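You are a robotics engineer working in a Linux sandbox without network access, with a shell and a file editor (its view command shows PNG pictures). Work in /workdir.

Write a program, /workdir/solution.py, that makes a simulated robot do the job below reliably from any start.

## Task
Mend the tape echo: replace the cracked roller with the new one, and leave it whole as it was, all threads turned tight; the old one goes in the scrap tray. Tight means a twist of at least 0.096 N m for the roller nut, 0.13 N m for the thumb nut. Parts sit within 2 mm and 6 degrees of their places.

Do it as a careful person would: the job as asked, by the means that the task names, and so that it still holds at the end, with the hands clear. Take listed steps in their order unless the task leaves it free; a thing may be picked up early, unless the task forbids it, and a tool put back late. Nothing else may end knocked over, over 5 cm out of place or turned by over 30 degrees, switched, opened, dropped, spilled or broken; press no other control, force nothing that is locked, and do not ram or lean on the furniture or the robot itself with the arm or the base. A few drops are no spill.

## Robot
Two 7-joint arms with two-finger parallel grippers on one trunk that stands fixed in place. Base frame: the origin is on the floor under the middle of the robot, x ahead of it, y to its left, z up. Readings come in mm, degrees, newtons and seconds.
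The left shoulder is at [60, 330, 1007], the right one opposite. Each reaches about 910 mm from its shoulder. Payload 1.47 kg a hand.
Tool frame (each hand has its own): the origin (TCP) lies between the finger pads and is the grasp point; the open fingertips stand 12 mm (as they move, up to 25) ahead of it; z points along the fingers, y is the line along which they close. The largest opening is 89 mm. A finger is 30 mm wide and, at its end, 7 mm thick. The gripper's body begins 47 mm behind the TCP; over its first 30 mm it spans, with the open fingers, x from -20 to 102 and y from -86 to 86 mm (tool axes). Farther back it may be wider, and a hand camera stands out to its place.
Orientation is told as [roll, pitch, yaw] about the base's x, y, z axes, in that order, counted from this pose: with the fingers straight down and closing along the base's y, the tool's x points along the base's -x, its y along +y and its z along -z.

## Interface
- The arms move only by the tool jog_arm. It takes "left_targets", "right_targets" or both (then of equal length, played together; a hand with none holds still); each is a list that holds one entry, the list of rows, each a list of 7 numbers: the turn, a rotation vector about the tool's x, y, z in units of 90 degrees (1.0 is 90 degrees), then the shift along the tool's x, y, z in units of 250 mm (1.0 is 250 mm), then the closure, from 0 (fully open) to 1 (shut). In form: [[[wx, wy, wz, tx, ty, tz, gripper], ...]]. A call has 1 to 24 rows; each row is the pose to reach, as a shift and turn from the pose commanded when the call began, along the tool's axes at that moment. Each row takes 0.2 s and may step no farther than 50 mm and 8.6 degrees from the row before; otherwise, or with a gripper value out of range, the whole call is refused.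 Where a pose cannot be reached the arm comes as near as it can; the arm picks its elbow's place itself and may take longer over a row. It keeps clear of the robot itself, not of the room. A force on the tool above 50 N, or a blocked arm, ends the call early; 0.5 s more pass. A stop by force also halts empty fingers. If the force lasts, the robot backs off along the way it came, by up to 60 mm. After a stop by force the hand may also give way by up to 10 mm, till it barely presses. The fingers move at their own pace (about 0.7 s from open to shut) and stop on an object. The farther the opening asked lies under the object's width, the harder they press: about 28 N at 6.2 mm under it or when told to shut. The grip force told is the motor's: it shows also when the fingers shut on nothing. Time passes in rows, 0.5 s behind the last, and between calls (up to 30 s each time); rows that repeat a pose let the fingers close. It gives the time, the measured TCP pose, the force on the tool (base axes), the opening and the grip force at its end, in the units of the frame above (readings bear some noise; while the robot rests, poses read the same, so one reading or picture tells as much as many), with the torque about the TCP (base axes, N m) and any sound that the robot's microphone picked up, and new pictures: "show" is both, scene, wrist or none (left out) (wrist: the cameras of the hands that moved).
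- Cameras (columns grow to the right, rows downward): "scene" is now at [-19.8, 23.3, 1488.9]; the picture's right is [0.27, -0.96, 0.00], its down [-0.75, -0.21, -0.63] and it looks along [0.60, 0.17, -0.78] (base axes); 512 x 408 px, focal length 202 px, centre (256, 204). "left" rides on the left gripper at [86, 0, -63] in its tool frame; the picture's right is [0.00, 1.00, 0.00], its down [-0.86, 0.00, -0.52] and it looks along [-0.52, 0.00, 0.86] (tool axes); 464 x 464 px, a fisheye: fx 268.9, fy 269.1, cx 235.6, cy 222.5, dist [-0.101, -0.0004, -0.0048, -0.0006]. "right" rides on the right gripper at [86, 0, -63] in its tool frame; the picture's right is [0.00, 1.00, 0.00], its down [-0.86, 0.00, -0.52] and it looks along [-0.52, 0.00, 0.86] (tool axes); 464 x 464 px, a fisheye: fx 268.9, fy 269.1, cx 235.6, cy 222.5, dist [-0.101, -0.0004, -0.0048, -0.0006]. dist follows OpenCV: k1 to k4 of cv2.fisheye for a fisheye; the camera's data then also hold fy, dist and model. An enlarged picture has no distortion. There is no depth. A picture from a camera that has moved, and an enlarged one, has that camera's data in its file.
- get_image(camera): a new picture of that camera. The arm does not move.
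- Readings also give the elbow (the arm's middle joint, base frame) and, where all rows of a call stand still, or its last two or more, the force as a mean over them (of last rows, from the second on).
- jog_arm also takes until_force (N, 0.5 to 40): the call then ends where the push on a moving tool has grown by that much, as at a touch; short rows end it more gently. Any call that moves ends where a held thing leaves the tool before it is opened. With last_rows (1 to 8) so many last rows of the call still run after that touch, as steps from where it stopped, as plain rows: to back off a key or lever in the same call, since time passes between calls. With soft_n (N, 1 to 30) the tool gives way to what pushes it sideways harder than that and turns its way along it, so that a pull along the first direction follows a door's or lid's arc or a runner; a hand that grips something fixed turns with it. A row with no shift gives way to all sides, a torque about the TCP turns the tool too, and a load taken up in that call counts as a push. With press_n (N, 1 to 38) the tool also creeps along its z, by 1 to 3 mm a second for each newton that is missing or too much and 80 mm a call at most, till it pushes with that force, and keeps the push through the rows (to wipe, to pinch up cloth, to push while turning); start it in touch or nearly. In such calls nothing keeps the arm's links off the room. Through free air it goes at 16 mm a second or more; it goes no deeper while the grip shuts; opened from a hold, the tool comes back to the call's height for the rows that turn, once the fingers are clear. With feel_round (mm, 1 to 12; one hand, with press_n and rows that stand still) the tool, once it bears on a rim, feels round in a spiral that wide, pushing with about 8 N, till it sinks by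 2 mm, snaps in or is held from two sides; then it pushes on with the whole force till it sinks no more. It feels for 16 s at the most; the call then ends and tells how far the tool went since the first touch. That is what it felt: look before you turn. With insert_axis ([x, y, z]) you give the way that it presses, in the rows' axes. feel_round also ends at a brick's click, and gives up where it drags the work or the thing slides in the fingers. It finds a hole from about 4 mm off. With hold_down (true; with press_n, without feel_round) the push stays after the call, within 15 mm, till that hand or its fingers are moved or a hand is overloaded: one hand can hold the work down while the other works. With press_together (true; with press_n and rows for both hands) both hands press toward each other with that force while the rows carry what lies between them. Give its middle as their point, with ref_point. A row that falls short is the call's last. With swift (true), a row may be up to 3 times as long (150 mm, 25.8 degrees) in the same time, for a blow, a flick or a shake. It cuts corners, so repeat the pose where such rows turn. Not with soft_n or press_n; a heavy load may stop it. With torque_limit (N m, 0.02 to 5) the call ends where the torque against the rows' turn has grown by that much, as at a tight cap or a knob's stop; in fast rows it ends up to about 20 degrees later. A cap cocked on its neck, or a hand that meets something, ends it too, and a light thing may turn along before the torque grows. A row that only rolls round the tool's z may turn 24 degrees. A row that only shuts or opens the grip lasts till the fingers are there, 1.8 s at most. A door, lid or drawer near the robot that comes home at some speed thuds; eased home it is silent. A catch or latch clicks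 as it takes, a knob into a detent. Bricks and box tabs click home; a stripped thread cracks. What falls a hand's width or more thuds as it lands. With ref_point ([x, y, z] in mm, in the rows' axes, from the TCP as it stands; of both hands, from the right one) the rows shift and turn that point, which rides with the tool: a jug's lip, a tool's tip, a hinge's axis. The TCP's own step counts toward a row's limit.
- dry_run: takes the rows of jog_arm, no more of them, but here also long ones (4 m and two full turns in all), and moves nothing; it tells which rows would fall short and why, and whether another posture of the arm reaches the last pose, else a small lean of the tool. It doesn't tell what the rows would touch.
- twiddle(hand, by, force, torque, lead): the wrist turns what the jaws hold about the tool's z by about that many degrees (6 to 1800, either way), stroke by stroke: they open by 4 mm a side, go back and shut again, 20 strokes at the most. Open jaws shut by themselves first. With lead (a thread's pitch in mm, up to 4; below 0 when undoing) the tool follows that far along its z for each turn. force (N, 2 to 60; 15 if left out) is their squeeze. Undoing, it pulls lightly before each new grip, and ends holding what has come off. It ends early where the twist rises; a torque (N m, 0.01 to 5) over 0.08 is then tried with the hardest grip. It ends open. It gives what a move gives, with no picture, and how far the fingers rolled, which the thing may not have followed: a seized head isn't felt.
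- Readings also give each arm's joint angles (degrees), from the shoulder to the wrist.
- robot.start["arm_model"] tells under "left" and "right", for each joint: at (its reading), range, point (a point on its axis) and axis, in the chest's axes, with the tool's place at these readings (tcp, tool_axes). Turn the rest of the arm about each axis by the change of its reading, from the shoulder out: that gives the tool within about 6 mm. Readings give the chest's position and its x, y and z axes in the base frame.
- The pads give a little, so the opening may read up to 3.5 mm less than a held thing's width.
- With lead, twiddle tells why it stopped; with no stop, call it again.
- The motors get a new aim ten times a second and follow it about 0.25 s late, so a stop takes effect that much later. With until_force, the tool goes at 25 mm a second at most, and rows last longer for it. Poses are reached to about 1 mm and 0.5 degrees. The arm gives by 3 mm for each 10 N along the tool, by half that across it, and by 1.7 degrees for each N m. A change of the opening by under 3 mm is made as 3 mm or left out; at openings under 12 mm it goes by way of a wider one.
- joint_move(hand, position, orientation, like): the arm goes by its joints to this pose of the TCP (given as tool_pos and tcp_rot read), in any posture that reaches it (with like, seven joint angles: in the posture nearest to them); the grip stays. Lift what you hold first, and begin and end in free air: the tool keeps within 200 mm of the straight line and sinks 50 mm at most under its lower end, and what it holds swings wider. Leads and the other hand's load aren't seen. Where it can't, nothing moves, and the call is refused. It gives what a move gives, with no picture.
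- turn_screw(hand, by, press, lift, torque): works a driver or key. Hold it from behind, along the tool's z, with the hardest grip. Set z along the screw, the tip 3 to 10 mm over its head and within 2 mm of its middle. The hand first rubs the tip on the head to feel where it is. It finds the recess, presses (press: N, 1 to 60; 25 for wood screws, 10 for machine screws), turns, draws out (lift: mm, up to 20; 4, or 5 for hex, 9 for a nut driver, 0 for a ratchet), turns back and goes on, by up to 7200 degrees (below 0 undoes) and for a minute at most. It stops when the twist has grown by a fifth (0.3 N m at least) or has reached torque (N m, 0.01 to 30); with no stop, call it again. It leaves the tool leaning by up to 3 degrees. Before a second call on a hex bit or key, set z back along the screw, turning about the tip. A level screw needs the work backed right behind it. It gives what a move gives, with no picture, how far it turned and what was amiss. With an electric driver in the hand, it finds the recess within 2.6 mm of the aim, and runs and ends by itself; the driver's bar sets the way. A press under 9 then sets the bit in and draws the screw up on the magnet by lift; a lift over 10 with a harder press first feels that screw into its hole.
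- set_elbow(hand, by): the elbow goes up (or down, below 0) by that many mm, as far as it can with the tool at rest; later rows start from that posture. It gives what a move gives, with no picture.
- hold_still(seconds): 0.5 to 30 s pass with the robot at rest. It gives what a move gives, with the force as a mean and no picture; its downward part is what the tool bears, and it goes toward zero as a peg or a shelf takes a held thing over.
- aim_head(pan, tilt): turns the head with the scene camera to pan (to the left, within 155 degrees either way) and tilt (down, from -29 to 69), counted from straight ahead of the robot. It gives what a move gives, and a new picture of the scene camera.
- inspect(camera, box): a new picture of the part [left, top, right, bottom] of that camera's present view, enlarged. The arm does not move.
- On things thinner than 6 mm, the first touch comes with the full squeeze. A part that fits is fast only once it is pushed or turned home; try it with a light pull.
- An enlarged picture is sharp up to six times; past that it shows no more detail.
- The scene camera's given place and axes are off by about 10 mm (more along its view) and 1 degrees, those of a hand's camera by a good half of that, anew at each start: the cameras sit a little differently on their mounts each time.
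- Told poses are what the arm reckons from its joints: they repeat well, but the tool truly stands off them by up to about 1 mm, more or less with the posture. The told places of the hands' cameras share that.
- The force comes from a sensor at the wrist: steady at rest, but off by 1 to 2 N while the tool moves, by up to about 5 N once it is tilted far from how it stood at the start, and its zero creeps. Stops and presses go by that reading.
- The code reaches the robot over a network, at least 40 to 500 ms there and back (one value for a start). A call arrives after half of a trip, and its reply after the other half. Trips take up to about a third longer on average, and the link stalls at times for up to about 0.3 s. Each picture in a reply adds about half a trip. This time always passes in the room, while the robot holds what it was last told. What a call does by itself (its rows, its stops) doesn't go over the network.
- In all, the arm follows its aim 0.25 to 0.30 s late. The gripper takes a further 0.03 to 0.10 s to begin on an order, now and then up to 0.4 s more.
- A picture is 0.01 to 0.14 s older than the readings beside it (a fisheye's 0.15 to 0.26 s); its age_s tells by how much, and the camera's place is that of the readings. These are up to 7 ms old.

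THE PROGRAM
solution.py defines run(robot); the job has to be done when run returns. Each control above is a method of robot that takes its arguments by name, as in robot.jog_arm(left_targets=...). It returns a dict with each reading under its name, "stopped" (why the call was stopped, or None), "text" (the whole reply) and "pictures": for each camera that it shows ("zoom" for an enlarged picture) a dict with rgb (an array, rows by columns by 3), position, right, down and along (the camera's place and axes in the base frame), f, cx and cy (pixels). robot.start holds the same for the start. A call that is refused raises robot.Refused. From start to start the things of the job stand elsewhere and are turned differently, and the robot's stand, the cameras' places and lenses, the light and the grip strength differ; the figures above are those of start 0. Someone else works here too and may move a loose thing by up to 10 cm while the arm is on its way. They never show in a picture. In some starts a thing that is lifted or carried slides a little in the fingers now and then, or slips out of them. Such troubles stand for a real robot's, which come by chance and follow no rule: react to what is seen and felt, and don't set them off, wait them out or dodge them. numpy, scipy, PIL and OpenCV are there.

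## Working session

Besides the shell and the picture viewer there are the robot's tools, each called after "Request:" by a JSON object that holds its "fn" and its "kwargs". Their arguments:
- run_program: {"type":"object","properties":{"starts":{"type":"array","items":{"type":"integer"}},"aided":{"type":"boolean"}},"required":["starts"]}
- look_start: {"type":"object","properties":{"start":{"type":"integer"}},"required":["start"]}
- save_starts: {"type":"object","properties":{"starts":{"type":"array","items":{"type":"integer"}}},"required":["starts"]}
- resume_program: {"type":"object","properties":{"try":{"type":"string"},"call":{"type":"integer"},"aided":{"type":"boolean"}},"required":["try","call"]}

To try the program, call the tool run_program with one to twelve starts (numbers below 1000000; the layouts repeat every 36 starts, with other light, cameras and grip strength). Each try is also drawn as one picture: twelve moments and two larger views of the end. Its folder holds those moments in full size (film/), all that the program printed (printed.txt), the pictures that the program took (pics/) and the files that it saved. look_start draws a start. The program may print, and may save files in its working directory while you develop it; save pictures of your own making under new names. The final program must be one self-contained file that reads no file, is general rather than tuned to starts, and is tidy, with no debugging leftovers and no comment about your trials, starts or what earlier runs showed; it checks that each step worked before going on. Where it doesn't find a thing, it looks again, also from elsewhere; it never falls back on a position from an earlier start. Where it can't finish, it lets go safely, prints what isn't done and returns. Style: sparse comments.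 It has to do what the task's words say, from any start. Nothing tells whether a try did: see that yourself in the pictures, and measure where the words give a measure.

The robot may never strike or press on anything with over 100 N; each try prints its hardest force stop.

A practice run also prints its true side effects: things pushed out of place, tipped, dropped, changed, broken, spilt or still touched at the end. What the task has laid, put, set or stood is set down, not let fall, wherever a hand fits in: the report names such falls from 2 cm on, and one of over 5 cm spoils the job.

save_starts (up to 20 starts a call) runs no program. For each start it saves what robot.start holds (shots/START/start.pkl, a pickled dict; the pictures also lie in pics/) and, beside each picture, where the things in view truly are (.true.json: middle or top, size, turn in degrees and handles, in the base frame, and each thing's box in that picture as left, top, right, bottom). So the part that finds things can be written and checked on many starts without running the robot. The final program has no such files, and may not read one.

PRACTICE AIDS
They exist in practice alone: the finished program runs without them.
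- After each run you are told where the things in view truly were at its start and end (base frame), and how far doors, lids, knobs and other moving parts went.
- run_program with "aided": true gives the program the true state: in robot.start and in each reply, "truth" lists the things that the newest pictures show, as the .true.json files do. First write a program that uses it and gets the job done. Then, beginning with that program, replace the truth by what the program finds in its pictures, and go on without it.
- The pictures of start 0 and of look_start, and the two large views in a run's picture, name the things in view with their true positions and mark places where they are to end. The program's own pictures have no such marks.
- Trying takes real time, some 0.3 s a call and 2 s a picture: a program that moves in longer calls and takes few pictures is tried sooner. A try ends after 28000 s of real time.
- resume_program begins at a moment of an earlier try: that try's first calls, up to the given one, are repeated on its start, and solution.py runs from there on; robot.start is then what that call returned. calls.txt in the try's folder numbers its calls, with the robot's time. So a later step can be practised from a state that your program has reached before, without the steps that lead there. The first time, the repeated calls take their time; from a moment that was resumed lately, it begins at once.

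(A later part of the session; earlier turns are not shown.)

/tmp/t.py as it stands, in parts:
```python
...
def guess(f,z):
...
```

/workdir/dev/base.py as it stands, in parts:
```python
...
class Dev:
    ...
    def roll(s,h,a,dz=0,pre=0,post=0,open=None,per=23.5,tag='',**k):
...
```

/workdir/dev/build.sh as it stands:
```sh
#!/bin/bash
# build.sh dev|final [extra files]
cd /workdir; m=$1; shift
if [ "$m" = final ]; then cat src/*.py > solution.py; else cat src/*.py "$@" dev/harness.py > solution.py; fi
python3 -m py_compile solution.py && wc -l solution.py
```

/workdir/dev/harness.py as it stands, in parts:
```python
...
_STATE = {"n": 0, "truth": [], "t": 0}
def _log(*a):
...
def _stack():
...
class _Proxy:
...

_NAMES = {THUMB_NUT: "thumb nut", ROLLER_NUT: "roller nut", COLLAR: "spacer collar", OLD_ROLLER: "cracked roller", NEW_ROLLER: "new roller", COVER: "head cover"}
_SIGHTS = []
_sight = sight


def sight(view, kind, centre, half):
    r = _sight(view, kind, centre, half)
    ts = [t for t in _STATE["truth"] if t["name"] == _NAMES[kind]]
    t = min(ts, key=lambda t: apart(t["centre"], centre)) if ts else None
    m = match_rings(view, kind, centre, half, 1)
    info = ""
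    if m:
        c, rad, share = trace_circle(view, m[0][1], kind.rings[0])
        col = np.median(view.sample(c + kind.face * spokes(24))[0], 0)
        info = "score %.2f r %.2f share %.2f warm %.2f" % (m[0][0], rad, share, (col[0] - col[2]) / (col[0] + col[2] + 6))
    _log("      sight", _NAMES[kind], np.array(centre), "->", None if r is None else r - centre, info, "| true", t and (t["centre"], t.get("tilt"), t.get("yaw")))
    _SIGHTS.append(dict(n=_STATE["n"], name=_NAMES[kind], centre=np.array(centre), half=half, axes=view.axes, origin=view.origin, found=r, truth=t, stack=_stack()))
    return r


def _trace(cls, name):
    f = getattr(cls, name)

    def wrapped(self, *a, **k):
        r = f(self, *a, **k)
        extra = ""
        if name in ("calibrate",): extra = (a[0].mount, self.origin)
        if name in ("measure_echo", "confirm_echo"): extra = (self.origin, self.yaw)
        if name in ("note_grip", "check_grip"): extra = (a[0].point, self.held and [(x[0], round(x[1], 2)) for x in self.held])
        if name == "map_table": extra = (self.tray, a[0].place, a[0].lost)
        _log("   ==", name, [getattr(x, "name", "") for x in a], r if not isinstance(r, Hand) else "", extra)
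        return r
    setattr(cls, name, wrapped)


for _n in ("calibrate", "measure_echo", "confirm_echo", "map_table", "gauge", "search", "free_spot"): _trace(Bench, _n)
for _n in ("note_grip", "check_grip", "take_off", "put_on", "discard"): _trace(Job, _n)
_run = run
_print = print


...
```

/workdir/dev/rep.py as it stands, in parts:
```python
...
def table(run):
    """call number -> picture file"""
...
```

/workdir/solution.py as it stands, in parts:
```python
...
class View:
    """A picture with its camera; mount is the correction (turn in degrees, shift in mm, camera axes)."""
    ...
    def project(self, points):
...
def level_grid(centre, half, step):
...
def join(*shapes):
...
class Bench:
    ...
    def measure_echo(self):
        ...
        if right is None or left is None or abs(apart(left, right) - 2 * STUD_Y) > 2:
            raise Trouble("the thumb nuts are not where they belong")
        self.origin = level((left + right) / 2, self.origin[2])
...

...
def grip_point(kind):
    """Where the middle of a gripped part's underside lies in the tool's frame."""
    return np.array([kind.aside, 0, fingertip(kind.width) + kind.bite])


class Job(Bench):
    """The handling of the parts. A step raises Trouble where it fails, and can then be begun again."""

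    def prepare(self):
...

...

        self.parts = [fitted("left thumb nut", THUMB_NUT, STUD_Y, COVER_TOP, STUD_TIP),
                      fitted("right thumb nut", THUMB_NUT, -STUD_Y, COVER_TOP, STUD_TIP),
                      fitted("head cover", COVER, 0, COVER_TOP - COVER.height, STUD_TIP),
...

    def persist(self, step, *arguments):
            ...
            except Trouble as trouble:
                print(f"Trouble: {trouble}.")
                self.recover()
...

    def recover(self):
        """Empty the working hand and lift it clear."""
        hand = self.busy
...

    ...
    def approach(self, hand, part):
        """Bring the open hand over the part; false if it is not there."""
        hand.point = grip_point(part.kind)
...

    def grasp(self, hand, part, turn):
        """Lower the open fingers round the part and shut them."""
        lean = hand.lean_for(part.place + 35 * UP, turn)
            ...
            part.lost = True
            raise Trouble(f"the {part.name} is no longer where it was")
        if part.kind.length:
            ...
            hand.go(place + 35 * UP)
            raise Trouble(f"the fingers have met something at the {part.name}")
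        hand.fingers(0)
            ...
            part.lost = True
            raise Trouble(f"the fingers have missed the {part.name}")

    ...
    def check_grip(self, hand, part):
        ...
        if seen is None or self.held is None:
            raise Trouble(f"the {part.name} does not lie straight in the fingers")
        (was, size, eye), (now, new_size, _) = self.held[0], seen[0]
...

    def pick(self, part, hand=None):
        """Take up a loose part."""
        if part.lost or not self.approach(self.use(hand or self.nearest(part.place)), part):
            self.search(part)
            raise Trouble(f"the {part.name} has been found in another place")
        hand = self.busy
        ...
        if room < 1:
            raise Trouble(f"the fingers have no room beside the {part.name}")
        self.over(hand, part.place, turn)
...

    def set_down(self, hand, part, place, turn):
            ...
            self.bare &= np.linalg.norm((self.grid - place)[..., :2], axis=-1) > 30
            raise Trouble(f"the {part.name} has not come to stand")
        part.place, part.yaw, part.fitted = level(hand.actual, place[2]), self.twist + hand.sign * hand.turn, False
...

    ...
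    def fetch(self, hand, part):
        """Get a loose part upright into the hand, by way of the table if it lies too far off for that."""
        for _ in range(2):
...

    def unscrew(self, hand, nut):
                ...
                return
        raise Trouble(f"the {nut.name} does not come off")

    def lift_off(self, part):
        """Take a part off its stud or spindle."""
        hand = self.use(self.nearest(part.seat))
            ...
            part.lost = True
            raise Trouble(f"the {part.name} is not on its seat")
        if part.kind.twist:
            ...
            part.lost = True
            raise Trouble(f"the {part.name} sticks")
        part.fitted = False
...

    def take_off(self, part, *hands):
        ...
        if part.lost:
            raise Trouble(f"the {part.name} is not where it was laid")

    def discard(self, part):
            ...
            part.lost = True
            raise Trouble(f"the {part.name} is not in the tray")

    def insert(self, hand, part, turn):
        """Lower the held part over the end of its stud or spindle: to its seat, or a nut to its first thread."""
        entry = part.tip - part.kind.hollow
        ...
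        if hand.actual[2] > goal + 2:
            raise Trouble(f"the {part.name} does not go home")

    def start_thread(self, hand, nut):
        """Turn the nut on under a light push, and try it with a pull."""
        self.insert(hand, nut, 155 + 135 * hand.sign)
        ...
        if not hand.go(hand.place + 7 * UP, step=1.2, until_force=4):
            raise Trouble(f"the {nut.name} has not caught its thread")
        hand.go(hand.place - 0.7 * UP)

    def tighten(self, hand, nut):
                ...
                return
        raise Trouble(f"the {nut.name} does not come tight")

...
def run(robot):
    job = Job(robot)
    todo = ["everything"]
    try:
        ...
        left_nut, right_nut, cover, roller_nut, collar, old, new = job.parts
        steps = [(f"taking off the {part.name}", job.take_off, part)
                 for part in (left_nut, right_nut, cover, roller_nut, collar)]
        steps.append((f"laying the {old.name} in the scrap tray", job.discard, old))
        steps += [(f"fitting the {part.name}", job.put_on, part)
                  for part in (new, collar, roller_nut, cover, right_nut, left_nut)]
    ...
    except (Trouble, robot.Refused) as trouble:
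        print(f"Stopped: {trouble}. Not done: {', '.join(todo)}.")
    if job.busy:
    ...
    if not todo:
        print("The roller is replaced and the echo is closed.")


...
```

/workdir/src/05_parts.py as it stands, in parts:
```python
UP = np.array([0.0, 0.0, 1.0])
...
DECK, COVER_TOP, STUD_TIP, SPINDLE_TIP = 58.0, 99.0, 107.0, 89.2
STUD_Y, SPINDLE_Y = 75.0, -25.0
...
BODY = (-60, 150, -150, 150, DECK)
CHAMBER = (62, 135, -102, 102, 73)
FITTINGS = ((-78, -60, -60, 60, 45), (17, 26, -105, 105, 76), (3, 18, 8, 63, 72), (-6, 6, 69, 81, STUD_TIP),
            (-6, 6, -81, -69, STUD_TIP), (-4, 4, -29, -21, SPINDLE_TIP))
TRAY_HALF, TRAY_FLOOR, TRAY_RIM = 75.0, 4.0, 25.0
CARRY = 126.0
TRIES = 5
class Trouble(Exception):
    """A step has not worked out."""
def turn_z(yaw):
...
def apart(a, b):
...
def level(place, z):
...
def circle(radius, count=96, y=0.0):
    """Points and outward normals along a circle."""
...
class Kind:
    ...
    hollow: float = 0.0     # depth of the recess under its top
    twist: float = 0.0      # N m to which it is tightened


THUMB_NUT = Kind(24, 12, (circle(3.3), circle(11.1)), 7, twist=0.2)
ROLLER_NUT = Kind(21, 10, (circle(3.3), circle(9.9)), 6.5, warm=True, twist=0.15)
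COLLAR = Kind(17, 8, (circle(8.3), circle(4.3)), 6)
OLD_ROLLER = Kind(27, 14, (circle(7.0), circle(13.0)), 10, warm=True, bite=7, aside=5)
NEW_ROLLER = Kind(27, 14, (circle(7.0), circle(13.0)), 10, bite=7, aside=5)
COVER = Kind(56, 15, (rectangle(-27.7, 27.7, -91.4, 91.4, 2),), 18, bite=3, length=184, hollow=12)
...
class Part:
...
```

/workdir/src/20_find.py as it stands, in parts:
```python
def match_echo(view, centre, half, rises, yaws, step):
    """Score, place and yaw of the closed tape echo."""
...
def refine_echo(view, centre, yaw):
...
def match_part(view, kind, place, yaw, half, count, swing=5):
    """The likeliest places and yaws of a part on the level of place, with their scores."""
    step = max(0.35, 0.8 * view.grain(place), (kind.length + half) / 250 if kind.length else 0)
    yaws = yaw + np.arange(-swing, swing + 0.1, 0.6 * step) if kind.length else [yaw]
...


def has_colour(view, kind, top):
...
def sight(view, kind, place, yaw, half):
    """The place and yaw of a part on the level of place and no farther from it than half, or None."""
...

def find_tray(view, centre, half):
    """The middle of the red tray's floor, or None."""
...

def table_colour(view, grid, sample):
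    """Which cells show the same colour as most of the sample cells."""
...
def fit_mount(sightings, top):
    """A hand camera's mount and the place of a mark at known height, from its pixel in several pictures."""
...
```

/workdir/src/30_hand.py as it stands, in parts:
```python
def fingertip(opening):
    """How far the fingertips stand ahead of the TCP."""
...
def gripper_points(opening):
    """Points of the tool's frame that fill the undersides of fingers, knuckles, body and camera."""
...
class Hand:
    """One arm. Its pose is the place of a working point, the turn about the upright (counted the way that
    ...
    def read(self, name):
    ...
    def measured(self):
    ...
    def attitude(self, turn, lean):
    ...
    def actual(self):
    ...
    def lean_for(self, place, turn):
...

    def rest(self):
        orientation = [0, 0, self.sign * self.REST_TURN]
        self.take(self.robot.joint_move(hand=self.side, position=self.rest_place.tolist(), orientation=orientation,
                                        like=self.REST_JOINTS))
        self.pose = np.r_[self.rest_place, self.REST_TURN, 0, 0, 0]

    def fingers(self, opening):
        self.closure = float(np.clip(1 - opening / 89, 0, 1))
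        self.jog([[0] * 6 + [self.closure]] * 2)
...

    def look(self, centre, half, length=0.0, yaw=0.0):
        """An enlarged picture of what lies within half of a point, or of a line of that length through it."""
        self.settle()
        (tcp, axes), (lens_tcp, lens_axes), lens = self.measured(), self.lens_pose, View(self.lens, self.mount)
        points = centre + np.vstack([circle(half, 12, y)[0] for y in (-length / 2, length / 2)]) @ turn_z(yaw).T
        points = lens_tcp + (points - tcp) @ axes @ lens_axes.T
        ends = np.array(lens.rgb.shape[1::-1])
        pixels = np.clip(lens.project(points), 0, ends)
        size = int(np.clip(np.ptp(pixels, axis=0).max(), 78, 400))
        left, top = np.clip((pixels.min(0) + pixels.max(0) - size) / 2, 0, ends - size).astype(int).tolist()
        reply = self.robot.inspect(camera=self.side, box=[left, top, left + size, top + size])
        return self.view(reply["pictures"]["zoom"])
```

View /tmp/m.png

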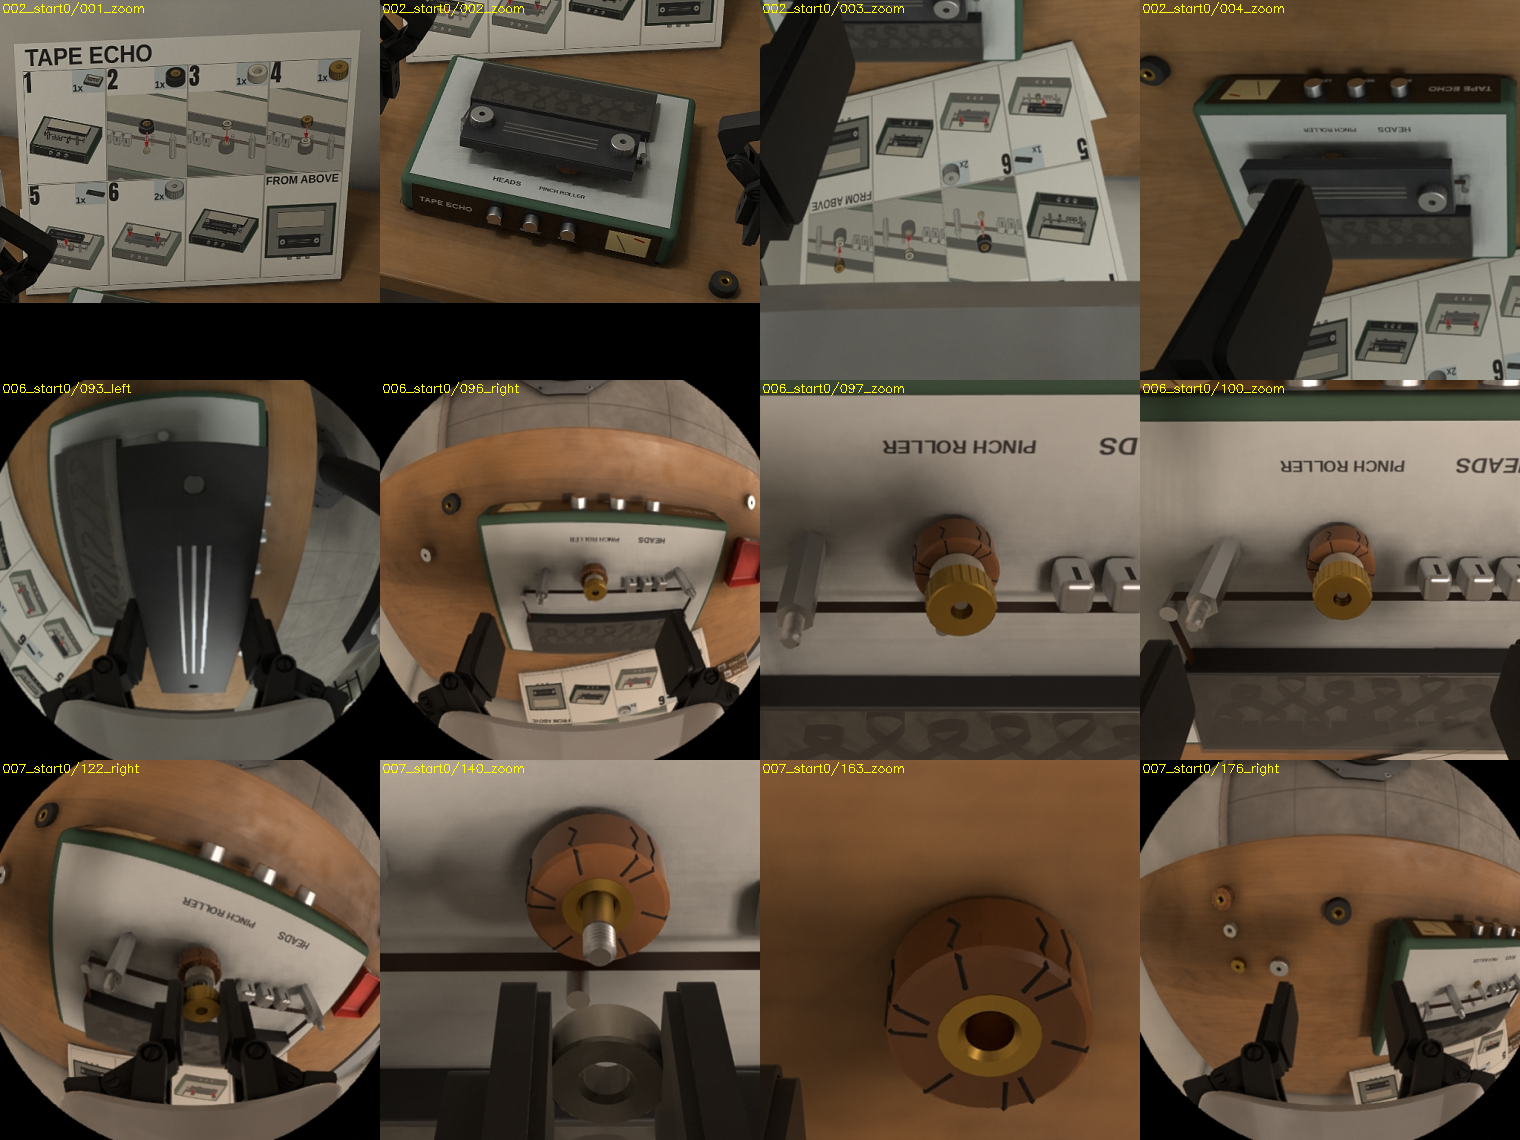

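```bash
cd /workdir; python3 - <<'EOF'
import re
p='src/30_hand.py'; s=open(p).read()
old=s[s.index("    def rest(self):"):s.index("    def fingers(self")]
new='''    def rest(self):
        """From free air, take up the posture that leaves the joints most room."""
        if np.abs(np.subtract(self.read("joint angles"), self.REST_JOINTS)).max() > 20:
            self.take(self.robot.joint_move(hand=self.side, position=self.rest_place.tolist(),
                                            orientation=[0, 0, self.sign * self.REST_TURN], like=self.REST_JOINTS))
            self.pose = np.r_[self.rest_place, self.REST_TURN, 0, 0, 0]

'''
s=s.replace(old,new)
old=s[s.index("    def look(self, centre"):]
new='''    def look(self, centre, half, length=0.0, yaw=0.0):
        """An enlarged picture of what lies within half of a point, or of a line of that length through it."""
        self.settle()
        (tcp, axes), (lens_tcp, lens_axes), lens = self.measured(), self.lens_pose, View(self.lens, self.mount)
        points = centre + np.vstack([circle(half, 12, y)[0] for y in (-length / 2, length / 2)]) @ turn_z(yaw).T
        points = lens_tcp + (points - tcp) @ axes @ lens_axes.T
        ends = np.array(lens.rgb.shape[1::-1])
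        pixels = np.clip(lens.project(points), 0, ends)
        size = int(np.clip(np.ptp(pixels, axis=0).max(), 78, 400))
        left, top = np.clip((pixels.min(0) + pixels.max(0) - size) / 2, 0, ends - size).astype(int).tolist()
        box = [left, top, left + size, top + size]
        return self.view(dict(self.robot.inspect(camera=self.side, box=box)["pictures"]["zoom"], box=box))

    def look_again(self, view):
        """The same enlargement anew, as if the hand had not moved since."""
        zoom = self.robot.inspect(camera=self.side, box=view.picture["box"])["pictures"]["zoom"]
        return View(dict(view.picture, rgb=zoom["rgb"]), self.mount)
'''
s=s.replace(old,new)
open(p,'w').write(s)

p='src/05_parts.py'; s=open(p).read()
s=s.replace("COLLAR = Kind(17, 8, (circle(8.3), circle(4.3)), 6)","COLLAR = Kind(17, 8, (circle(8.5), circle(4.3)), 6)")
s=s.replace('''    twist: float = 0.0      # N m to which it is tightened
''','''    twist: float = 0.0      # N m to which it is tightened

    @property
    def span(self):
        """The length of its middle line."""
        return max(0.0, self.length - self.width)
''')
open(p,'w').write(s)

p='src/20_find.py'; s=open(p).read()
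s=s.replace('''def find_tray(''','''def find_rise(view, kind, seat, yaw, highest):
    """How high a part that is threaded on its stud or spindle sits over its seat, or None."""
    rises = np.arange(-1, highest, 1.0)
    matches = [match_part(view, kind, seat + rise * UP, yaw, 1.1, 1, 0) for rise in rises]
    score, found, _ = max(sum(matches, []), key=lambda match: match[0], default=(0, seat, yaw))
    top = level(seat, found[2] + kind.height)
    slack = (0.5, 0.5, 3, 1, 1, 1, 0.01) if kind.length else (0.15, 0.15, 3, 0.01, 0.01, 0.01, 0.5)
    change, share = fit_edges(view, kind.edges[0], top, yaw, slack)
    if score > 0.2 and share > 0.3 and np.hypot(*change[:2]) < 2 and has_colour(view, kind, top):
        return found[2] - seat[2] + change[2] + kind.span / 2 * abs(np.radians(change[3:5] @ turn_z(yaw)[:2, 0]))
    return None


def find_lie(view, kind, place, yaw):
    """The shift (mm) and turn (degrees) of a part's top from where it should be, as six numbers, or None."""
    slack = (3, 3, 3, 5, 5, 3 if kind.length else 0.01, 0.01)
    for score, found, turned in match_part(view, kind, place, yaw, 8, 1):
        change, share = fit_edges(view, np.hstack(kind.edges), found + kind.height * UP, turned, slack)
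        if score > 0.2 and share > 0.3:
            return change[:6] + np.r_[found - place, 0, 0, turned - yaw]
    return None


def find_tray(''')
s=s.replace("(kind.length + half) / 250 if kind.length else 0)","(kind.length + half) / 250 if kind.length else 0)")
open(p,'w').write(s)
EOF
cat > src/40_bench.py <<'EOF'


class Bench:
    """What is known of the echo and the table, and the looking that keeps it true."""

    # The hand's turn, and where the thumb nut lies off its fingertips (tool axes).
    CALIBRATION = ((30, 0, 0, 16), (30, -70, 0, 30), (30, 20, 60, 50), (30, 20, -60, 50), (120, 0, 0, 16),
                   (210, 0, 0, 16), (210, 70, 0, 30), (210, 0, 0, 70))

    def __init__(self, robot):
        self.hands = [Hand(robot, "left"), Hand(robot, "right")]
        self.busy = None
        self.origin, self.yaw = None, 0.0
        self.parts, self.tray = [], None
        self.grid = self.bare = None

    def at(self, x, y, z):
        return self.origin + turn_z(self.yaw) @ [x, y, z]

    def local(self, points):
        return (points - self.origin) @ turn_z(self.yaw)

    def use(self, hand):
        if self.busy not in (None, hand):
            self.rest(self.busy)
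        self.busy = hand
        return hand

    def nearest(self, place):
        return min(self.hands, key=lambda hand: apart(hand.shoulder, place))

    def rise(self, hand):
        if self.origin is not None and hand.place[2] < self.origin[2] + CARRY - 2:
            hand.go(level(hand.place, self.origin[2] + CARRY), step=25)

    def over(self, hand, place, turn, height=CARRY):
        self.rise(hand)
        hand.go(level(place, self.origin[2] + height), turn, step=30)
        hand.straighten()

    def rest(self, hand):
        self.rise(hand)
        hand.go(hand.rest_place - hand.point[2] * UP, hand.REST_TURN)
        hand.rest()

    def boxes(self, but=None):
        """Everything that stands on the table, as boxes in the echo's frame."""
        boxes = [BODY, CHAMBER, *FITTINGS]
        things = [(self.tray - TRAY_FLOOR * UP, TRAY_HALF, TRAY_RIM)] if self.tray is not None else []
        for part in self.parts:
            if part is not but and not part.lost:
                half = part.kind.span / 2
                things += [(part.place + turn_z(part.yaw) @ [0, y, 0], part.kind.width / 2, part.kind.height)
                           for y in np.linspace(-half, half, 1 + int(half / 16))]
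        for place, half, height in things:
            x, y, z = self.local(place)
            boxes.append((x - half, x + half, y - half, y + half, z + height))
        return np.array(boxes)

    def gaps(self, points, but=None):
        """Distance of each point from the nearest thing on the table."""
        boxes, (x, y, z) = self.boxes(but), np.moveaxis(self.local(points)[..., None], -2, 0)
        dx, dy = np.maximum(boxes[:, 0] - x, x - boxes[:, 1]), np.maximum(boxes[:, 2] - y, y - boxes[:, 3])
        return np.linalg.norm(np.maximum([dx, dy, z - boxes[:, 4]], 0), axis=0).min(-1)

    def support(self, place):
        """The height over the table at which a loose thing would lie there."""
        x, y, _ = self.local(place)
        tops = [top for x0, x1, y0, y1, top in (BODY, CHAMBER) if x0 < x < x1 and y0 < y < y1]
        if self.tray is not None and np.all(np.abs(self.local(self.tray)[:2] - (x, y)) < (44, 59)):
            tops.append(TRAY_FLOOR)
        for part in self.parts:
            offset = np.abs((place - part.place) @ turn_z(part.yaw))
            if not part.lost and offset[0] < part.kind.width / 2 and offset[1] < part.kind.length / 2:
                tops.append(part.place[2] + part.kind.height - self.origin[2])
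        return max(tops, default=0.0)

    def find_echo(self):
        ahead = np.mean([hand.shoulder for hand in self.hands], 0) + [640, 0, -260]
        views = [View(hand.lens) for hand in self.hands]
        for side in (0, 150, -150, None):
            found = []
            for view in views:
                _, place, yaw = match_echo(view, ahead, 350, np.arange(-90, 91, 15), np.arange(-42, 43, 3), 5)
                found.append(refine_echo(view, place, yaw))
            for _, place, yaw in sorted(found, key=lambda guess: -guess[0]):
                hand = self.use(self.nearest(place))
                hand.go(level(place - [40, 0, 0], max(place[2] + 280, ahead[2] + 260)), 30)
                score, place, yaw = refine_echo(hand.survey(), place, yaw)
                if score > 0.4:
                    self.origin, self.yaw = place, yaw
                    return
            if side is not None:
                hand = self.use(self.nearest(ahead + [0, side, 0]))
                hand.go(ahead + [-130, side, 330], 30)
                views = [hand.survey()]
        raise Trouble("the tape echo is nowhere to be seen")

    def calibrate(self, hand):
        """Find how the hand's camera sits, from a thumb nut that is touched and then seen from several sides.
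        Gives the place of that nut."""
        self.use(hand).point = np.array([0, 0, fingertip(8)])
        nut, tall = self.at(0, hand.sign * STUD_Y, COVER_TOP), THUMB_NUT.height * UP
        self.over(hand, nut - [30, 0, 0], 30, COVER_TOP + 67)
        seen = sight(hand.look(nut + tall, 38), THUMB_NUT, nut, 0, 22)
        if seen is None:
            raise Trouble("a thumb nut is not to be seen")
        top = seen[0] + tall
        hand.fingers(8)
        hand.go(top + 20 * UP)
        if not hand.go(top - 20 * UP, step=1.6, until_force=2.5):
            raise Trouble("a thumb nut is not to be felt")
        top[2] = hand.actual[2] - THUMB_NUT.width / 2 * np.radians(np.linalg.norm(hand.lean))
        hand.go(top + 16 * UP)
        hand.fingers(70)
        sightings = []
        for turn, *offset in self.CALIBRATION:
            hand.go(top - hand.attitude(turn, np.zeros(3)) @ offset, turn)
            hand.straighten()
            view = hand.look(top, 28)
            seen = sight(view, THUMB_NUT, top - tall, 0, 14)
            if seen is not None:
                sightings.append((view.picture, view.project(seen[0] + tall)))
        if len(sightings) < 6:
            raise Trouble("a thumb nut is not to be seen from all sides")
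        mount, top, misfit = fit_mount(sightings, top)
        if misfit > 0.4:
            raise Trouble(f"the {hand.side} camera's pictures do not agree")
        hand.mount = mount
        self.origin = top - tall - turn_z(self.yaw) @ [0, hand.sign * STUD_Y, COVER_TOP]
        return top - tall

    def map_table(self, roller):
        """Note where the table is bare, where the tray stands and where the new roller seems to be."""
        self.grid = level_grid(self.origin, 520, 5)
        self.bare = np.zeros(self.grid.shape[:2], bool)
        gaps, best = self.gaps(self.grid), 0.0
        for hand in sorted(self.hands, key=lambda hand: hand is not self.busy):
            self.use(hand).fingers(89)
            self.over(hand, self.at(-60, hand.sign * 260, 0), 30, 220)
            view = hand.survey()
            self.bare |= table_colour(view, self.grid, (gaps > 15) & (gaps < 80))
            if self.tray is None:
                self.tray = find_tray(view, self.origin, 520)
            centre = level(hand.place + [50, 0, 0], self.origin[2])
            for score, place, _ in match_part(view, roller.kind, centre, 0, 260, 12):
                if score > best and self.support(place) == 0:
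                    best, roller.place, roller.lost = score, place, False

    def look_at(self, hand, kind, place, yaw, half):
        return hand.look(place + kind.height * UP, kind.width / 2 + half + 3, kind.span, yaw)

    def measure(self, hand, part, half=14):
        """Correct the part's place from a close picture; gives that picture, or None if the part is not there."""
        view = self.look_at(hand, part.kind, part.place, part.yaw, half)
        seen = sight(view, part.kind, part.place, part.yaw, half)
        if seen is None:
            return None
        part.place, part.yaw = seen
        return view

    def gauge(self, hand, part):
        """How high the part sits over its seat; None unless it is on its stud or spindle."""
        highest = part.tip - part.seat[2] - part.kind.hollow + 2
        view = self.look_at(hand, part.kind, part.seat + highest / 2 * UP, self.yaw, highest / 2 + 4)
        return find_rise(view, part.kind, part.seat, self.yaw, highest)

    def guesses(self, view, part, centre):
        """Places and yaws at which the part seems to lie near centre, on whatever is under it."""
        others = [other for other in self.parts if other is not part and not other.lost and not other.kind.length]
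        found = []
        for height in {self.support(spot) for spot in level_grid(centre, 105, 15).reshape(-1, 3)}:
            matches = match_part(view, part.kind, level(centre, self.origin[2] + height), self.yaw, 110, 4, 80)
            found += [(score, place, yaw) for score, place, yaw in matches
                      if score > 0.2 and abs(self.support(place) - height) < 1
                      and all(apart(place, other.place) > 10 for other in others)]
        return [guess[1:] for guess in sorted(found, key=lambda guess: -guess[0])[:3]]

    def search(self, part):
        """Look for a part that has been moved or has fallen, outward from where it was last."""
        last = part.place
        part.fitted, part.lost = False, True
        if apart(last, part.seat) < 15:
            hand = self.use(self.nearest(part.seat))
            hand.fingers(70)
            self.over(hand, part.seat, self.seat_turn(hand, part))
            rise = self.gauge(hand, part)
            if rise is not None:
                part.place, part.yaw, part.fitted, part.lost = part.seat + rise * UP, self.yaw, True, False
                return
        tiles = [self.at(x, y, 0) for x in (-90, 40, 170) for y in np.arange(-520, 521, 130)]
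        for centre in [last] + sorted(tiles, key=lambda tile: apart(tile, last)):
            hand = self.use(self.nearest(centre))
            hand.fingers(89)
            stand = [min(centre[0] + 30, self.origin[0] + 40), np.clip(centre[1], -450, 450)]
            self.over(hand, stand, 30, 200)
            view = hand.look(level(centre, self.origin[2] + self.support(centre)), 125 + part.kind.length / 2)
            for part.place, part.yaw in self.guesses(view, part, centre):
                if self.measure(hand, part, 8):
                    part.lost = False
                    return
        part.place = last
        raise Trouble(f"the {part.name} is nowhere to be seen")

    def spot_tray(self, hand):
        """Bring the hand over the tray, wherever that stands now."""
        tiles = [self.at(-40, hand.sign * y, 0) for y in (280, 400, 150)]
        for centre in [self.tray, self.tray] * (self.tray is not None) + tiles:
            for _ in range(3):
                self.over(hand, centre, 30)
                seen = find_tray(hand.survey(), level(centre, self.origin[2]), 300)
                if seen is None:
                    break
                self.tray, moved, centre = seen, apart(seen, centre), seen
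                if moved < 15:
                    return
        raise Trouble("the scrap tray is nowhere to be seen")

    def seat_turn(self, hand, part):
        """The turn at which the fingers go in beside the tape, or across the cover."""
        return hand.sign * self.yaw + (90 if part.kind.length else 180)

    def best_turn(self, hand, part, place, yaw):
        """The turn of the hand that leaves the most room round a grip on the part at place, and that room."""
        turns = [hand.sign * yaw + turn for turn in (90, 270)] if part.kind.length else range(30, 300, 15)
        points = gripper_points(part.kind.width + 12) - hand.point
        rated = []
        for turn in turns:
            lean = hand.lean_for(place, turn)
            axes = hand.attitude(turn, lean)
            room = min(self.gaps(place + points @ axes.T, part).min(), 20)
            rated.append((room - 0.02 * turn - abs(lean @ axes[:, 0]), turn, room))
        return max(rated)[1:]

    def free_spot(self, hand, part, hands):
        """A bare place near the hand at which to lay the part, within easy reach of the given hands."""
        free = self.bare & (self.gaps(self.grid, part) > 8)
        room = cv2.distanceTransform(free.astype(np.uint8), cv2.DIST_L2, 5) * 5
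        half = part.kind.span / 2
        shifts = [np.rint(turn_z(self.yaw)[:2, 1] * y / 5).astype(int) for y in np.linspace(-half, half, 5)]
        room = np.min([np.roll(room, shift, (0, 1)) for shift in shifts], 0) - part.kind.width / 2
        usable = (room > 20) & (self.local(self.grid)[..., 0] < 40)
        for other in hands:
            reach = np.linalg.norm((self.grid - other.shoulder)[..., :2], axis=-1)
            usable &= (reach > 400) & (reach < 680)
        cost = np.linalg.norm((self.grid - hand.place)[..., :2], axis=-1) - 4 * np.minimum(room, 40)
        for place in self.grid[usable][np.argsort(cost[usable])][:600:4]:
            turn, gap = self.best_turn(hand, part, place, self.yaw)
            if gap > 10:
                return place, turn
        raise Trouble(f"there is no room to lay the {part.name} down")
EOF
cat > src/50_job.py <<'EOF'


def grip_point(kind):
    """Where the middle of a gripped part's underside lies in the tool's frame."""
    return np.array([kind.aside, 0, fingertip(kind.width) + kind.bite])


class Grip:
    """How a part lies in the fingers; noted while it still stands where it was taken."""

    def __init__(self, hand, part, view=None):
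        self.hand, self.kind, self.view = hand, part.kind, view
        self.place, self.yaw = part.place, part.yaw
        self.tcp, self.axes = hand.measured()
        self.first = view and find_lie(view, self.kind, self.place, self.yaw)
        self.frame = self.axes.T @ turn_z(self.yaw)
        if view:
            hand.point = (self.place - self.tcp) @ self.axes

    def check(self):
        """Allow for a slide in the fingers; false where the part cannot be made out."""
        now = None if self.first is None else find_lie(self.hand.look_again(self.view), self.kind, self.place, self.yaw)
        if now is None:
            return False
        shift, tilt = np.split(now - self.first, 2)
        if np.linalg.norm(shift) > 0.6 or np.linalg.norm(tilt) > (0.5 if self.kind.length else 2.5):
            tilt, tall = Rotation.from_rotvec(tilt, degrees=True).as_matrix(), self.kind.height * UP
            self.hand.point = (self.place + tall + shift - tilt @ tall - self.tcp) @ self.axes
            self.frame = self.axes.T @ tilt @ turn_z(self.yaw)
        return True

    def lean(self, turn):
        """The lean of the tool that sets the part upright."""
        axis = self.hand.attitude(turn, np.zeros(3)) @ self.frame[:, 2]
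        return np.degrees(np.cross(axis, UP))

    def turn_for(self, yaw):
        """The turn of the hand that gives the part this yaw."""
        way = self.hand.attitude(self.hand.turn, self.lean(self.hand.turn)) @ self.frame[:, 0]
        return self.hand.turn + self.hand.sign * ((yaw - np.degrees(np.arctan2(way[1], way[0])) + 180) % 360 - 180)


class Job(Bench):
    """The handling of the parts. A step raises Trouble where it fails, and can then be begun again."""

    def prepare(self):
        for hand in self.hands:
            hand.rest()
        self.find_echo()
        nuts = {hand.side: self.persist(self.calibrate, hand)
                for hand in sorted(self.hands, key=lambda hand: hand is not self.busy)}
        across = nuts["left"] - nuts["right"]
        if abs(np.linalg.norm(across) - 2 * STUD_Y) > 5:
            raise Trouble("the thumb nuts are not where they belong")
        self.origin = (nuts["left"] + nuts["right"]) / 2 - COVER_TOP * UP
        self.yaw = np.degrees(np.arctan2(-across[0], across[1]))

        def fitted(name, kind, y, z, tip):
            return Part(name, kind, self.at(0, y, z), self.origin[2] + tip, self.at(0, y, z), self.yaw)

        self.parts = [fitted("left thumb nut", THUMB_NUT, STUD_Y, COVER_TOP, STUD_TIP),
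                      fitted("right thumb nut", THUMB_NUT, -STUD_Y, COVER_TOP, STUD_TIP),
                      fitted("head cover", COVER, 0, COVER_TOP - COVER.height, STUD_TIP),
                      fitted("roller nut", ROLLER_NUT, SPINDLE_Y, 82, SPINDLE_TIP),
                      fitted("spacer collar", COLLAR, SPINDLE_Y, 74, SPINDLE_TIP),
                      fitted("cracked roller", OLD_ROLLER, SPINDLE_Y, 60, SPINDLE_TIP),
                      fitted("new roller", NEW_ROLLER, SPINDLE_Y, 60, SPINDLE_TIP)]
        roller = self.parts[-1]
        roller.fitted, roller.lost = False, True
        self.map_table(roller)
        if roller.lost or not self.approach(self.use(self.nearest(roller.place)), roller):
            self.search(roller)

    def persist(self, step, *arguments):
        for left in reversed(range(TRIES)):
            try:
                return step(*arguments)
            except Trouble as trouble:
                print(f"Trouble: {trouble}.")
                self.recover()
                if not left:
                    raise

    def recover(self):
        """Empty the working hand and lift it clear."""
        hand = self.busy
        part = hand.load
        try:
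            if part:
                hand.go(hold=3)
                self.park(hand, part)
        except Trouble:
            if not hand.holds(part):
                part.place, part.fitted, part.lost, hand.load = hand.place, False, True, None
        if not hand.load:
            hand.fingers(max(hand.read("opening"), part.kind.width + 12 if part else 36))
            self.rise(hand)

    def approach(self, hand, part):
        """Bring the open hand over the part; false if it is not there."""
        hand.point = grip_point(part.kind)
        self.rise(hand)
        hand.fingers(part.kind.width + 12)
        if part.fitted:
            self.over(hand, part.place, self.seat_turn(hand, part), max(CARRY, self.local(part.place)[2] + 35))
        else:
            self.over(hand, part.place, self.best_turn(hand, part, part.place, part.yaw)[0])
        return self.measure(hand, part)

    def hover(self, hand, part, turn):
        hand.go(part.place + 35 * UP, turn)
        if not self.measure(hand, part, 6):
            part.lost = True
            raise Trouble(f"the {part.name} is no longer where it was")

    def grasp(self, hand, part):
        """Lower the open fingers round the part and shut them."""
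        turn = hand.turn
        if part.kind.length:
            turn += (hand.sign * part.yaw - turn) % 180 - 90
        lean = hand.lean_for(part.place, turn)
        sunk = 15 * np.sin(np.radians(np.linalg.norm(lean))) + 2 - part.kind.bite
        place = part.place + max(0, sunk) * UP
        hand.go(place + (part.kind.height + 3) * UP, turn, lean)
        if hand.go(place, lean=lean, step=4, until_force=8):
            hand.go(place + 35 * UP)
            raise Trouble(f"the fingers have met something at the {part.name}")
        hand.fingers(0)
        if not hand.holds(part):
            hand.fingers(part.kind.width + 12)
            part.lost = True
            raise Trouble(f"the fingers have missed the {part.name}")

    def note_grip(self, hand, part):
        hand.load = part
        self.grip = Grip(hand, part, self.measure(hand, part, 6))

    def pick(self, part, hand=None):
        """Take up a loose part."""
        if part.lost or not self.approach(self.use(hand or self.nearest(part.place)), part):
            self.search(part)
            raise Trouble(f"the {part.name} has been found in another place")
        hand = self.busy
        turn, room = self.best_turn(hand, part, part.place, part.yaw)
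        if room < 1:
            raise Trouble(f"the fingers have no room beside the {part.name}")
        self.over(hand, part.place, turn)
        self.hover(hand, part, turn)
        self.grasp(hand, part)
        self.note_grip(hand, part)
        hand.go(hand.place + 15 * UP, lean=hand.lean, step=8)
        return hand

    def set_down(self, hand, part, place, turn):
        self.over(hand, place, turn)
        self.grip.check()
        if part.kind.length:
            turn = self.grip.turn_for(self.yaw)
        lean = self.grip.lean(turn)
        hand.go(place + 30 * UP, turn, lean, step=25)
        landed = (hand.go(place + 6 * UP, lean=lean, step=5, until_force=5)
                  or hand.go(place - 6 * UP, lean=lean, step=1.6, until_force=3))
        if not landed or hand.actual[2] > place[2] + 7:
            self.bare &= np.linalg.norm((self.grid - place)[..., :2], axis=-1) > 30
            raise Trouble(f"the {part.name} has not come to stand")
        part.place, part.yaw, part.fitted = level(hand.actual, place[2]), self.yaw, False
        self.release(hand, part)

    def release(self, hand, part):
        hand.load = None
        hand.fingers(part.kind.width + 12)
        hand.go(hand.place + 35 * UP, step=20)

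    def park(self, hand, part, hands=()):
        self.rise(hand)
        self.set_down(hand, part, *self.free_spot(hand, part, [hand, *hands]))
        part.lost = not self.measure(hand, part)

    def fetch(self, hand, part):
        """Get a loose part upright into the hand, by way of the table if it lies too far off for that."""
        for _ in range(2):
            if not part.lost and apart(hand.shoulder, part.place) < 700:
                break
            self.park(self.pick(part), part, [hand])
        self.pick(part, hand)

    def unscrew(self, hand, nut):
        for _ in range(6):
            hand.twiddle(-1800)
            if hand.holds(nut):
                hand.load, self.grip = nut, Grip(hand, nut)
                return
        raise Trouble(f"the {nut.name} does not come off")

    def lift_off(self, part):
        """Take a part off its stud or spindle."""
        hand = self.use(self.nearest(part.seat))
        if not self.approach(hand, part):
            part.lost = True
            raise Trouble(f"the {part.name} is not on its seat")
        self.hover(hand, part, hand.turn)
        self.grasp(hand, part)
        if part.kind.twist:
            for other in self.parts:
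                if apart(other.seat, part.seat) < 1:
                    other.seat = level(part.place, other.seat[2])
            self.unscrew(hand, part)
        else:
            if part.kind.length:
                part.seat, self.yaw = level(part.place, part.seat[2]), part.yaw
            self.note_grip(hand, part)
        if hand.go(level(hand.place, max(part.tip + 4, hand.place[2] + 2)), step=4, until_force=15):
            self.release(hand, part)
            part.lost = True
            raise Trouble(f"the {part.name} sticks")
        part.fitted = False
        return hand

    def take_off(self, part, *hands):
        if part.lost:
            self.search(part)
        if part.fitted:
            self.park(self.lift_off(part), part, hands)
        elif self.local(part.place)[2] > DECK / 2:
            self.park(self.pick(part), part, hands)
        if part.lost:
            raise Trouble(f"the {part.name} is not where it was laid")

    def discard(self, part):
        hand = self.nearest(self.at(0, 280, 0) if self.tray is None else self.tray)
        if part.lost:
            self.search(part)
        if part.fitted and self.nearest(part.seat) is hand:
            self.lift_off(part)
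        else:
            self.take_off(part, hand)
            self.fetch(hand, part)
        self.spot_tray(hand)
        self.set_down(hand, part, self.tray, 30)
        if not self.measure(hand, part):
            part.lost = True
            raise Trouble(f"the {part.name} is not in the tray")

    def insert(self, hand, part, turn):
        """Lower the held part over the end of its stud or spindle: to its seat, or a nut to its first thread."""
        entry = part.tip - part.kind.hollow
        goal = entry - 1.2 if part.kind.twist else part.seat[2]
        self.over(hand, part.seat, turn)
        if not self.grip.check() or np.linalg.norm(self.grip.lean(turn)) > 4:
            raise Trouble(f"the {part.name} does not lie straight in the fingers")
        if part.kind.length:
            turn = self.grip.turn_for(self.yaw)
        hand.go(level(part.seat, part.tip + 4), turn, step=15)
        hand.settle()
        hand.go(level(part.seat, goal - 3), step=1.6, until_force=4)
        for _ in range(3):
            if hand.actual[2] < goal + 0.7:
                return
            hand.go(hold=2, press_n=6, feel_round=3)
            if part.kind.twist:
                return
            hand.go(level(hand.place, goal - 3), step=1.6, until_force=6)
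        if hand.actual[2] > goal + 2:
            raise Trouble(f"the {part.name} does not go home")

    def start_thread(self, hand, nut):
        """Turn the nut on under a light push, and try it with a pull."""
        self.insert(hand, nut, 160 + 130 * hand.sign)
        hand.go(turn=160 - 130 * hand.sign, press_n=4)
        hand.go(hand.place + 1.5 * UP)
        if not hand.go(hand.place + 7 * UP, step=1.2, until_force=4):
            raise Trouble(f"the {nut.name} has not caught its thread")
        hand.go(hand.place - 0.7 * UP)

    def tighten(self, hand, nut):
        for _ in range(6):
            hand.twiddle(1800, torque=nut.kind.twist)
            if "twist" in (hand.reply["stopped"] or ""):
                hand.go(hand.place + 35 * UP, step=20)
                return
        raise Trouble(f"the {nut.name} does not come tight")

    def put_on(self, part):
        hand = self.nearest(part.seat)
        if part.lost:
            self.search(part)
        if part.fitted and not part.kind.twist and part.place[2] > part.seat[2] + 1.5:
            self.park(self.lift_off(part), part)
        if not part.fitted:
            self.fetch(hand, part)
            if part.kind.twist:
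                self.start_thread(hand, part)
            else:
                self.insert(hand, part, self.grip.turn_for(self.yaw) if part.kind.length else self.seat_turn(hand, part))
            part.place, part.yaw, part.fitted = level(part.seat, hand.actual[2]), self.yaw, True
            self.release(hand, part)
        if part.kind.twist:
            self.use(hand).point = grip_point(part.kind)
            self.hover(hand, part, self.seat_turn(hand, part))
            self.grasp(hand, part)
            self.tighten(hand, part)
        rise = self.gauge(self.use(hand), part)
        if rise is None or abs(rise) > 1.5:
            part.lost = True
            raise Trouble(f"the {part.name} is not on its seat")
        part.place = part.seat

    def steps(self):
        left_nut, right_nut, cover, roller_nut, collar, old, new = self.parts
        return [*((f"taking off the {part.name}", self.take_off, part)
                  for part in (left_nut, right_nut, cover, roller_nut, collar)),
                (f"laying the {old.name} in the scrap tray", self.discard, old),
                *((f"fitting the {part.name}", self.put_on, part)
                  for part in (new, collar, roller_nut, cover, right_nut, left_nut))]


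def run(robot):
    job = Job(robot)
    todo = ["everything"]
    try:
        job.prepare()
        steps = job.steps()
        todo = [name for name, _, _ in steps]
        for _, step, part in steps:
            job.persist(step, part)
            todo.pop(0)
    except (Trouble, robot.Refused) as trouble:
        print(f"Stopped: {trouble}. Not done: {', '.join(todo)}.")
    try:
        if job.busy:
            job.rest(job.busy)
    except (Trouble, robot.Refused) as trouble:
        print(f"The hand is not back at rest: {trouble}.")
    if not todo:
        print("The roller is replaced and the echo is closed.")
EOF
python3 - <<'EOF'
p='/workdir/dev/harness.py'; s=open(p).read()
a=s.index("_NAMES = {")
s=s[:a]+'''_NAMES = {THUMB_NUT: "thumb nut", ROLLER_NUT: "roller nut", COLLAR: "spacer collar", OLD_ROLLER: "cracked roller", NEW_ROLLER: "new roller", COVER: "head cover"}
_SIGHTS = []


def _true(kind, place):
    ts = [t for t in _STATE["truth"] if t["name"] == _NAMES[kind]]
    t = min(ts, key=lambda t: apart(t["centre"], place)) if ts else None
    return t and (t["centre"], t.get("tilt"), t.get("yaw"))


_LAST = {}
_fit_edges, _match_part = fit_edges, match_part


def fit_edges(*a):
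    _LAST["fit"] = r = _fit_edges(*a); return r


def match_part(*a, **k):
    _LAST["match"] = r = _match_part(*a, **k); return r


def _watch(name):
    f = globals()[name]

    def wrapped(view, kind, place, yaw, *a):
        _LAST.clear()
        r = f(view, kind, place, yaw, *a)
        out = (r[0] - place, round(r[1], 2)) if isinstance(r, tuple) else r if r is None else np.round(r, 2)
        fit = _LAST.get("fit")
        _log("     ", name, _NAMES[kind], np.array(place), "->", out, "scores", [round(float(m[0]), 2) for m in _LAST.get("match", [])],
             fit and "swell %.2f share %.2f" % (fit[0][6], fit[1]), "| true", _true(kind, place))
        _SIGHTS.append(dict(n=_STATE["n"], f=name, name=_NAMES[kind], place=np.array(place), yaw=yaw, a=a, axes=view.axes, origin=view.origin, found=r, truth=_true(kind, place), stack=_stack()))
        return r
    globals()[name] = wrapped


for _n in ("sight", "find_rise", "find_lie"): _watch(_n)


def _trace(cls, name):
    f = getattr(cls, name)

    def wrapped(self, *a, **k):
        r = f(self, *a, **k)
        extra = ""
        if name == "calibrate": extra = (a[0].mount, self.origin)
        if name == "find_echo": extra = (self.origin, self.yaw)
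        if name == "note_grip": extra = (a[0].point,)
        if name == "check": extra = (self.hand.point, self.lean(self.hand.turn))
        if name == "map_table": extra = (self.origin, self.yaw, self.tray, a[0].place, a[0].lost)
        _log("   ==", name, [getattr(x, "name", "") for x in a], r if not isinstance(r, Hand) else "", extra)
        return r
    setattr(cls, name, wrapped)


for _n in ("calibrate", "find_echo", "map_table", "search", "free_spot"): _trace(Bench, _n)
for _n in ("note_grip", "take_off", "put_on", "discard"): _trace(Job, _n)
_trace(Grip, "check")
_run, _print, _steps, _prepare = run, print, Job.steps, Job.prepare
_RESUME = globals().get("_RESUME")
_MAX_TROUBLES = globals().get("_MAX_TROUBLES", 6)


def _snapshot(job, index):
    def plain(o, skip): return {k: v for k, v in vars(o).items() if k not in skip}
    state = dict(index=index, job=plain(job, ("hands", "busy", "parts", "grip", "grid")), busy=job.hands.index(job.busy), grid=job.grid[104, 104],
                 hands=[plain(h, ("robot", "reply", "load")) for h in job.hands], parts=[dict(plain(p, ("kind",)), kind=_NAMES[p.kind]) for p in job.parts])
    for h in state["hands"]: h["lens"] = dict(h["lens"], rgb=np.zeros((464, 464, 3), np.uint8))
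    import zlib
    open("state_%02d_call%d.pkz" % (index, _STATE["n"] + _STATE.get("base", 0)), "wb").write(zlib.compress(_pickle.dumps(state)))


def _steps_dev(job):
    def staged(i, step):
        def f(part):
            if _STATE.get("stage") != i: _snapshot(job, i); _STATE["stage"] = i
            return step(part)
        return f
    return [(n, staged(i, s), p) for i, (n, s, p) in enumerate(_steps(job))][_STATE.get("first", 0):globals().get("_LAST_STEP")]


def _restore(job):
    import zlib, base64
    state = _pickle.loads(zlib.decompress(base64.b64decode(_RESUME[1])))
    vars(job).update(state["job"]); job.grid = level_grid(state["grid"], 520, 5)
    for h, d in zip(job.hands, state["hands"]): vars(h).update(d)
    kinds = {v: k for k, v in _NAMES.items()}
    job.parts = [Part(**dict(d, kind=kinds[d["kind"]])) for d in state["parts"]]
    job.busy = job.hands[state["busy"]]; _STATE["first"] = state["index"]; _STATE["base"] = _RESUME[0]


Job.steps = _steps_dev
if _RESUME:
    Job.prepare = _restore

    def _bare_init(self, robot, side):
        self.robot, self.side, self.reply, self.load = robot, side, robot.start, None
    Hand.__init__ = _bare_init


class _Abort(Exception):
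    pass


def print(*a):
    _log("!!", *a); _print("#%d t%.0f" % (_STATE["n"], _STATE["t"]), *a)
    if str(a[0]).startswith("Trouble"):
        _STATE["troubles"] = _STATE.get("troubles", 0) + 1
        if _STATE["troubles"] >= _MAX_TROUBLES: raise _Abort


def run(robot):
    global _LOG
    _LOG = open("log.txt", "w")
    proxy = _Proxy(robot); t0 = _time.time()
    try:
        if _RESUME: proxy.start = proxy.hold_still(seconds=0.5)
        _run(proxy)
    except _Abort:
        _print("aborted")
    except Exception:
        print(_tb.format_exc()[-900:])
    finally:
        _pickle.dump(dict(replies=proxy.replies, sights=_SIGHTS), open("replies.pkl", "wb"))
        _print("calls", _STATE["n"], "sim", _STATE["t"], "real %.0f" % (_time.time() - t0))
'''
open(p,'w').write(s)
open('/workdir/dev/resume.sh','w').write('''#!/bin/bash
# resume.sh runs/X/state_NN_callC.pkz [python lines] : builds a dev solution that goes on from that state
c=$(echo $1 | sed 's/.*call\\([0-9]*\\).*/\\1/')
echo "_RESUME = ($c, '$(base64 -w0 $1)')" > /tmp/resume.py; shift
for l in "$@"; do echo "$l" >> /tmp/resume.py; done
/workdir/dev/build.sh dev /tmp/resume.py; echo call $c
''')
EOF
chmod +x dev/resume.sh; echo "_MAX_TROUBLES = 4" > /tmp/x.py; dev/build.sh dev /tmp/x.py; python3 -m pyflakes solution.py 2>&1 | head; nproc; free -g | head -2
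```

```text
1254 solution.py
python3.13: No module named pyflakes
2
               total        used        free      shared  buff/cache   available
Mem:               3           0           3           0           0           3
```

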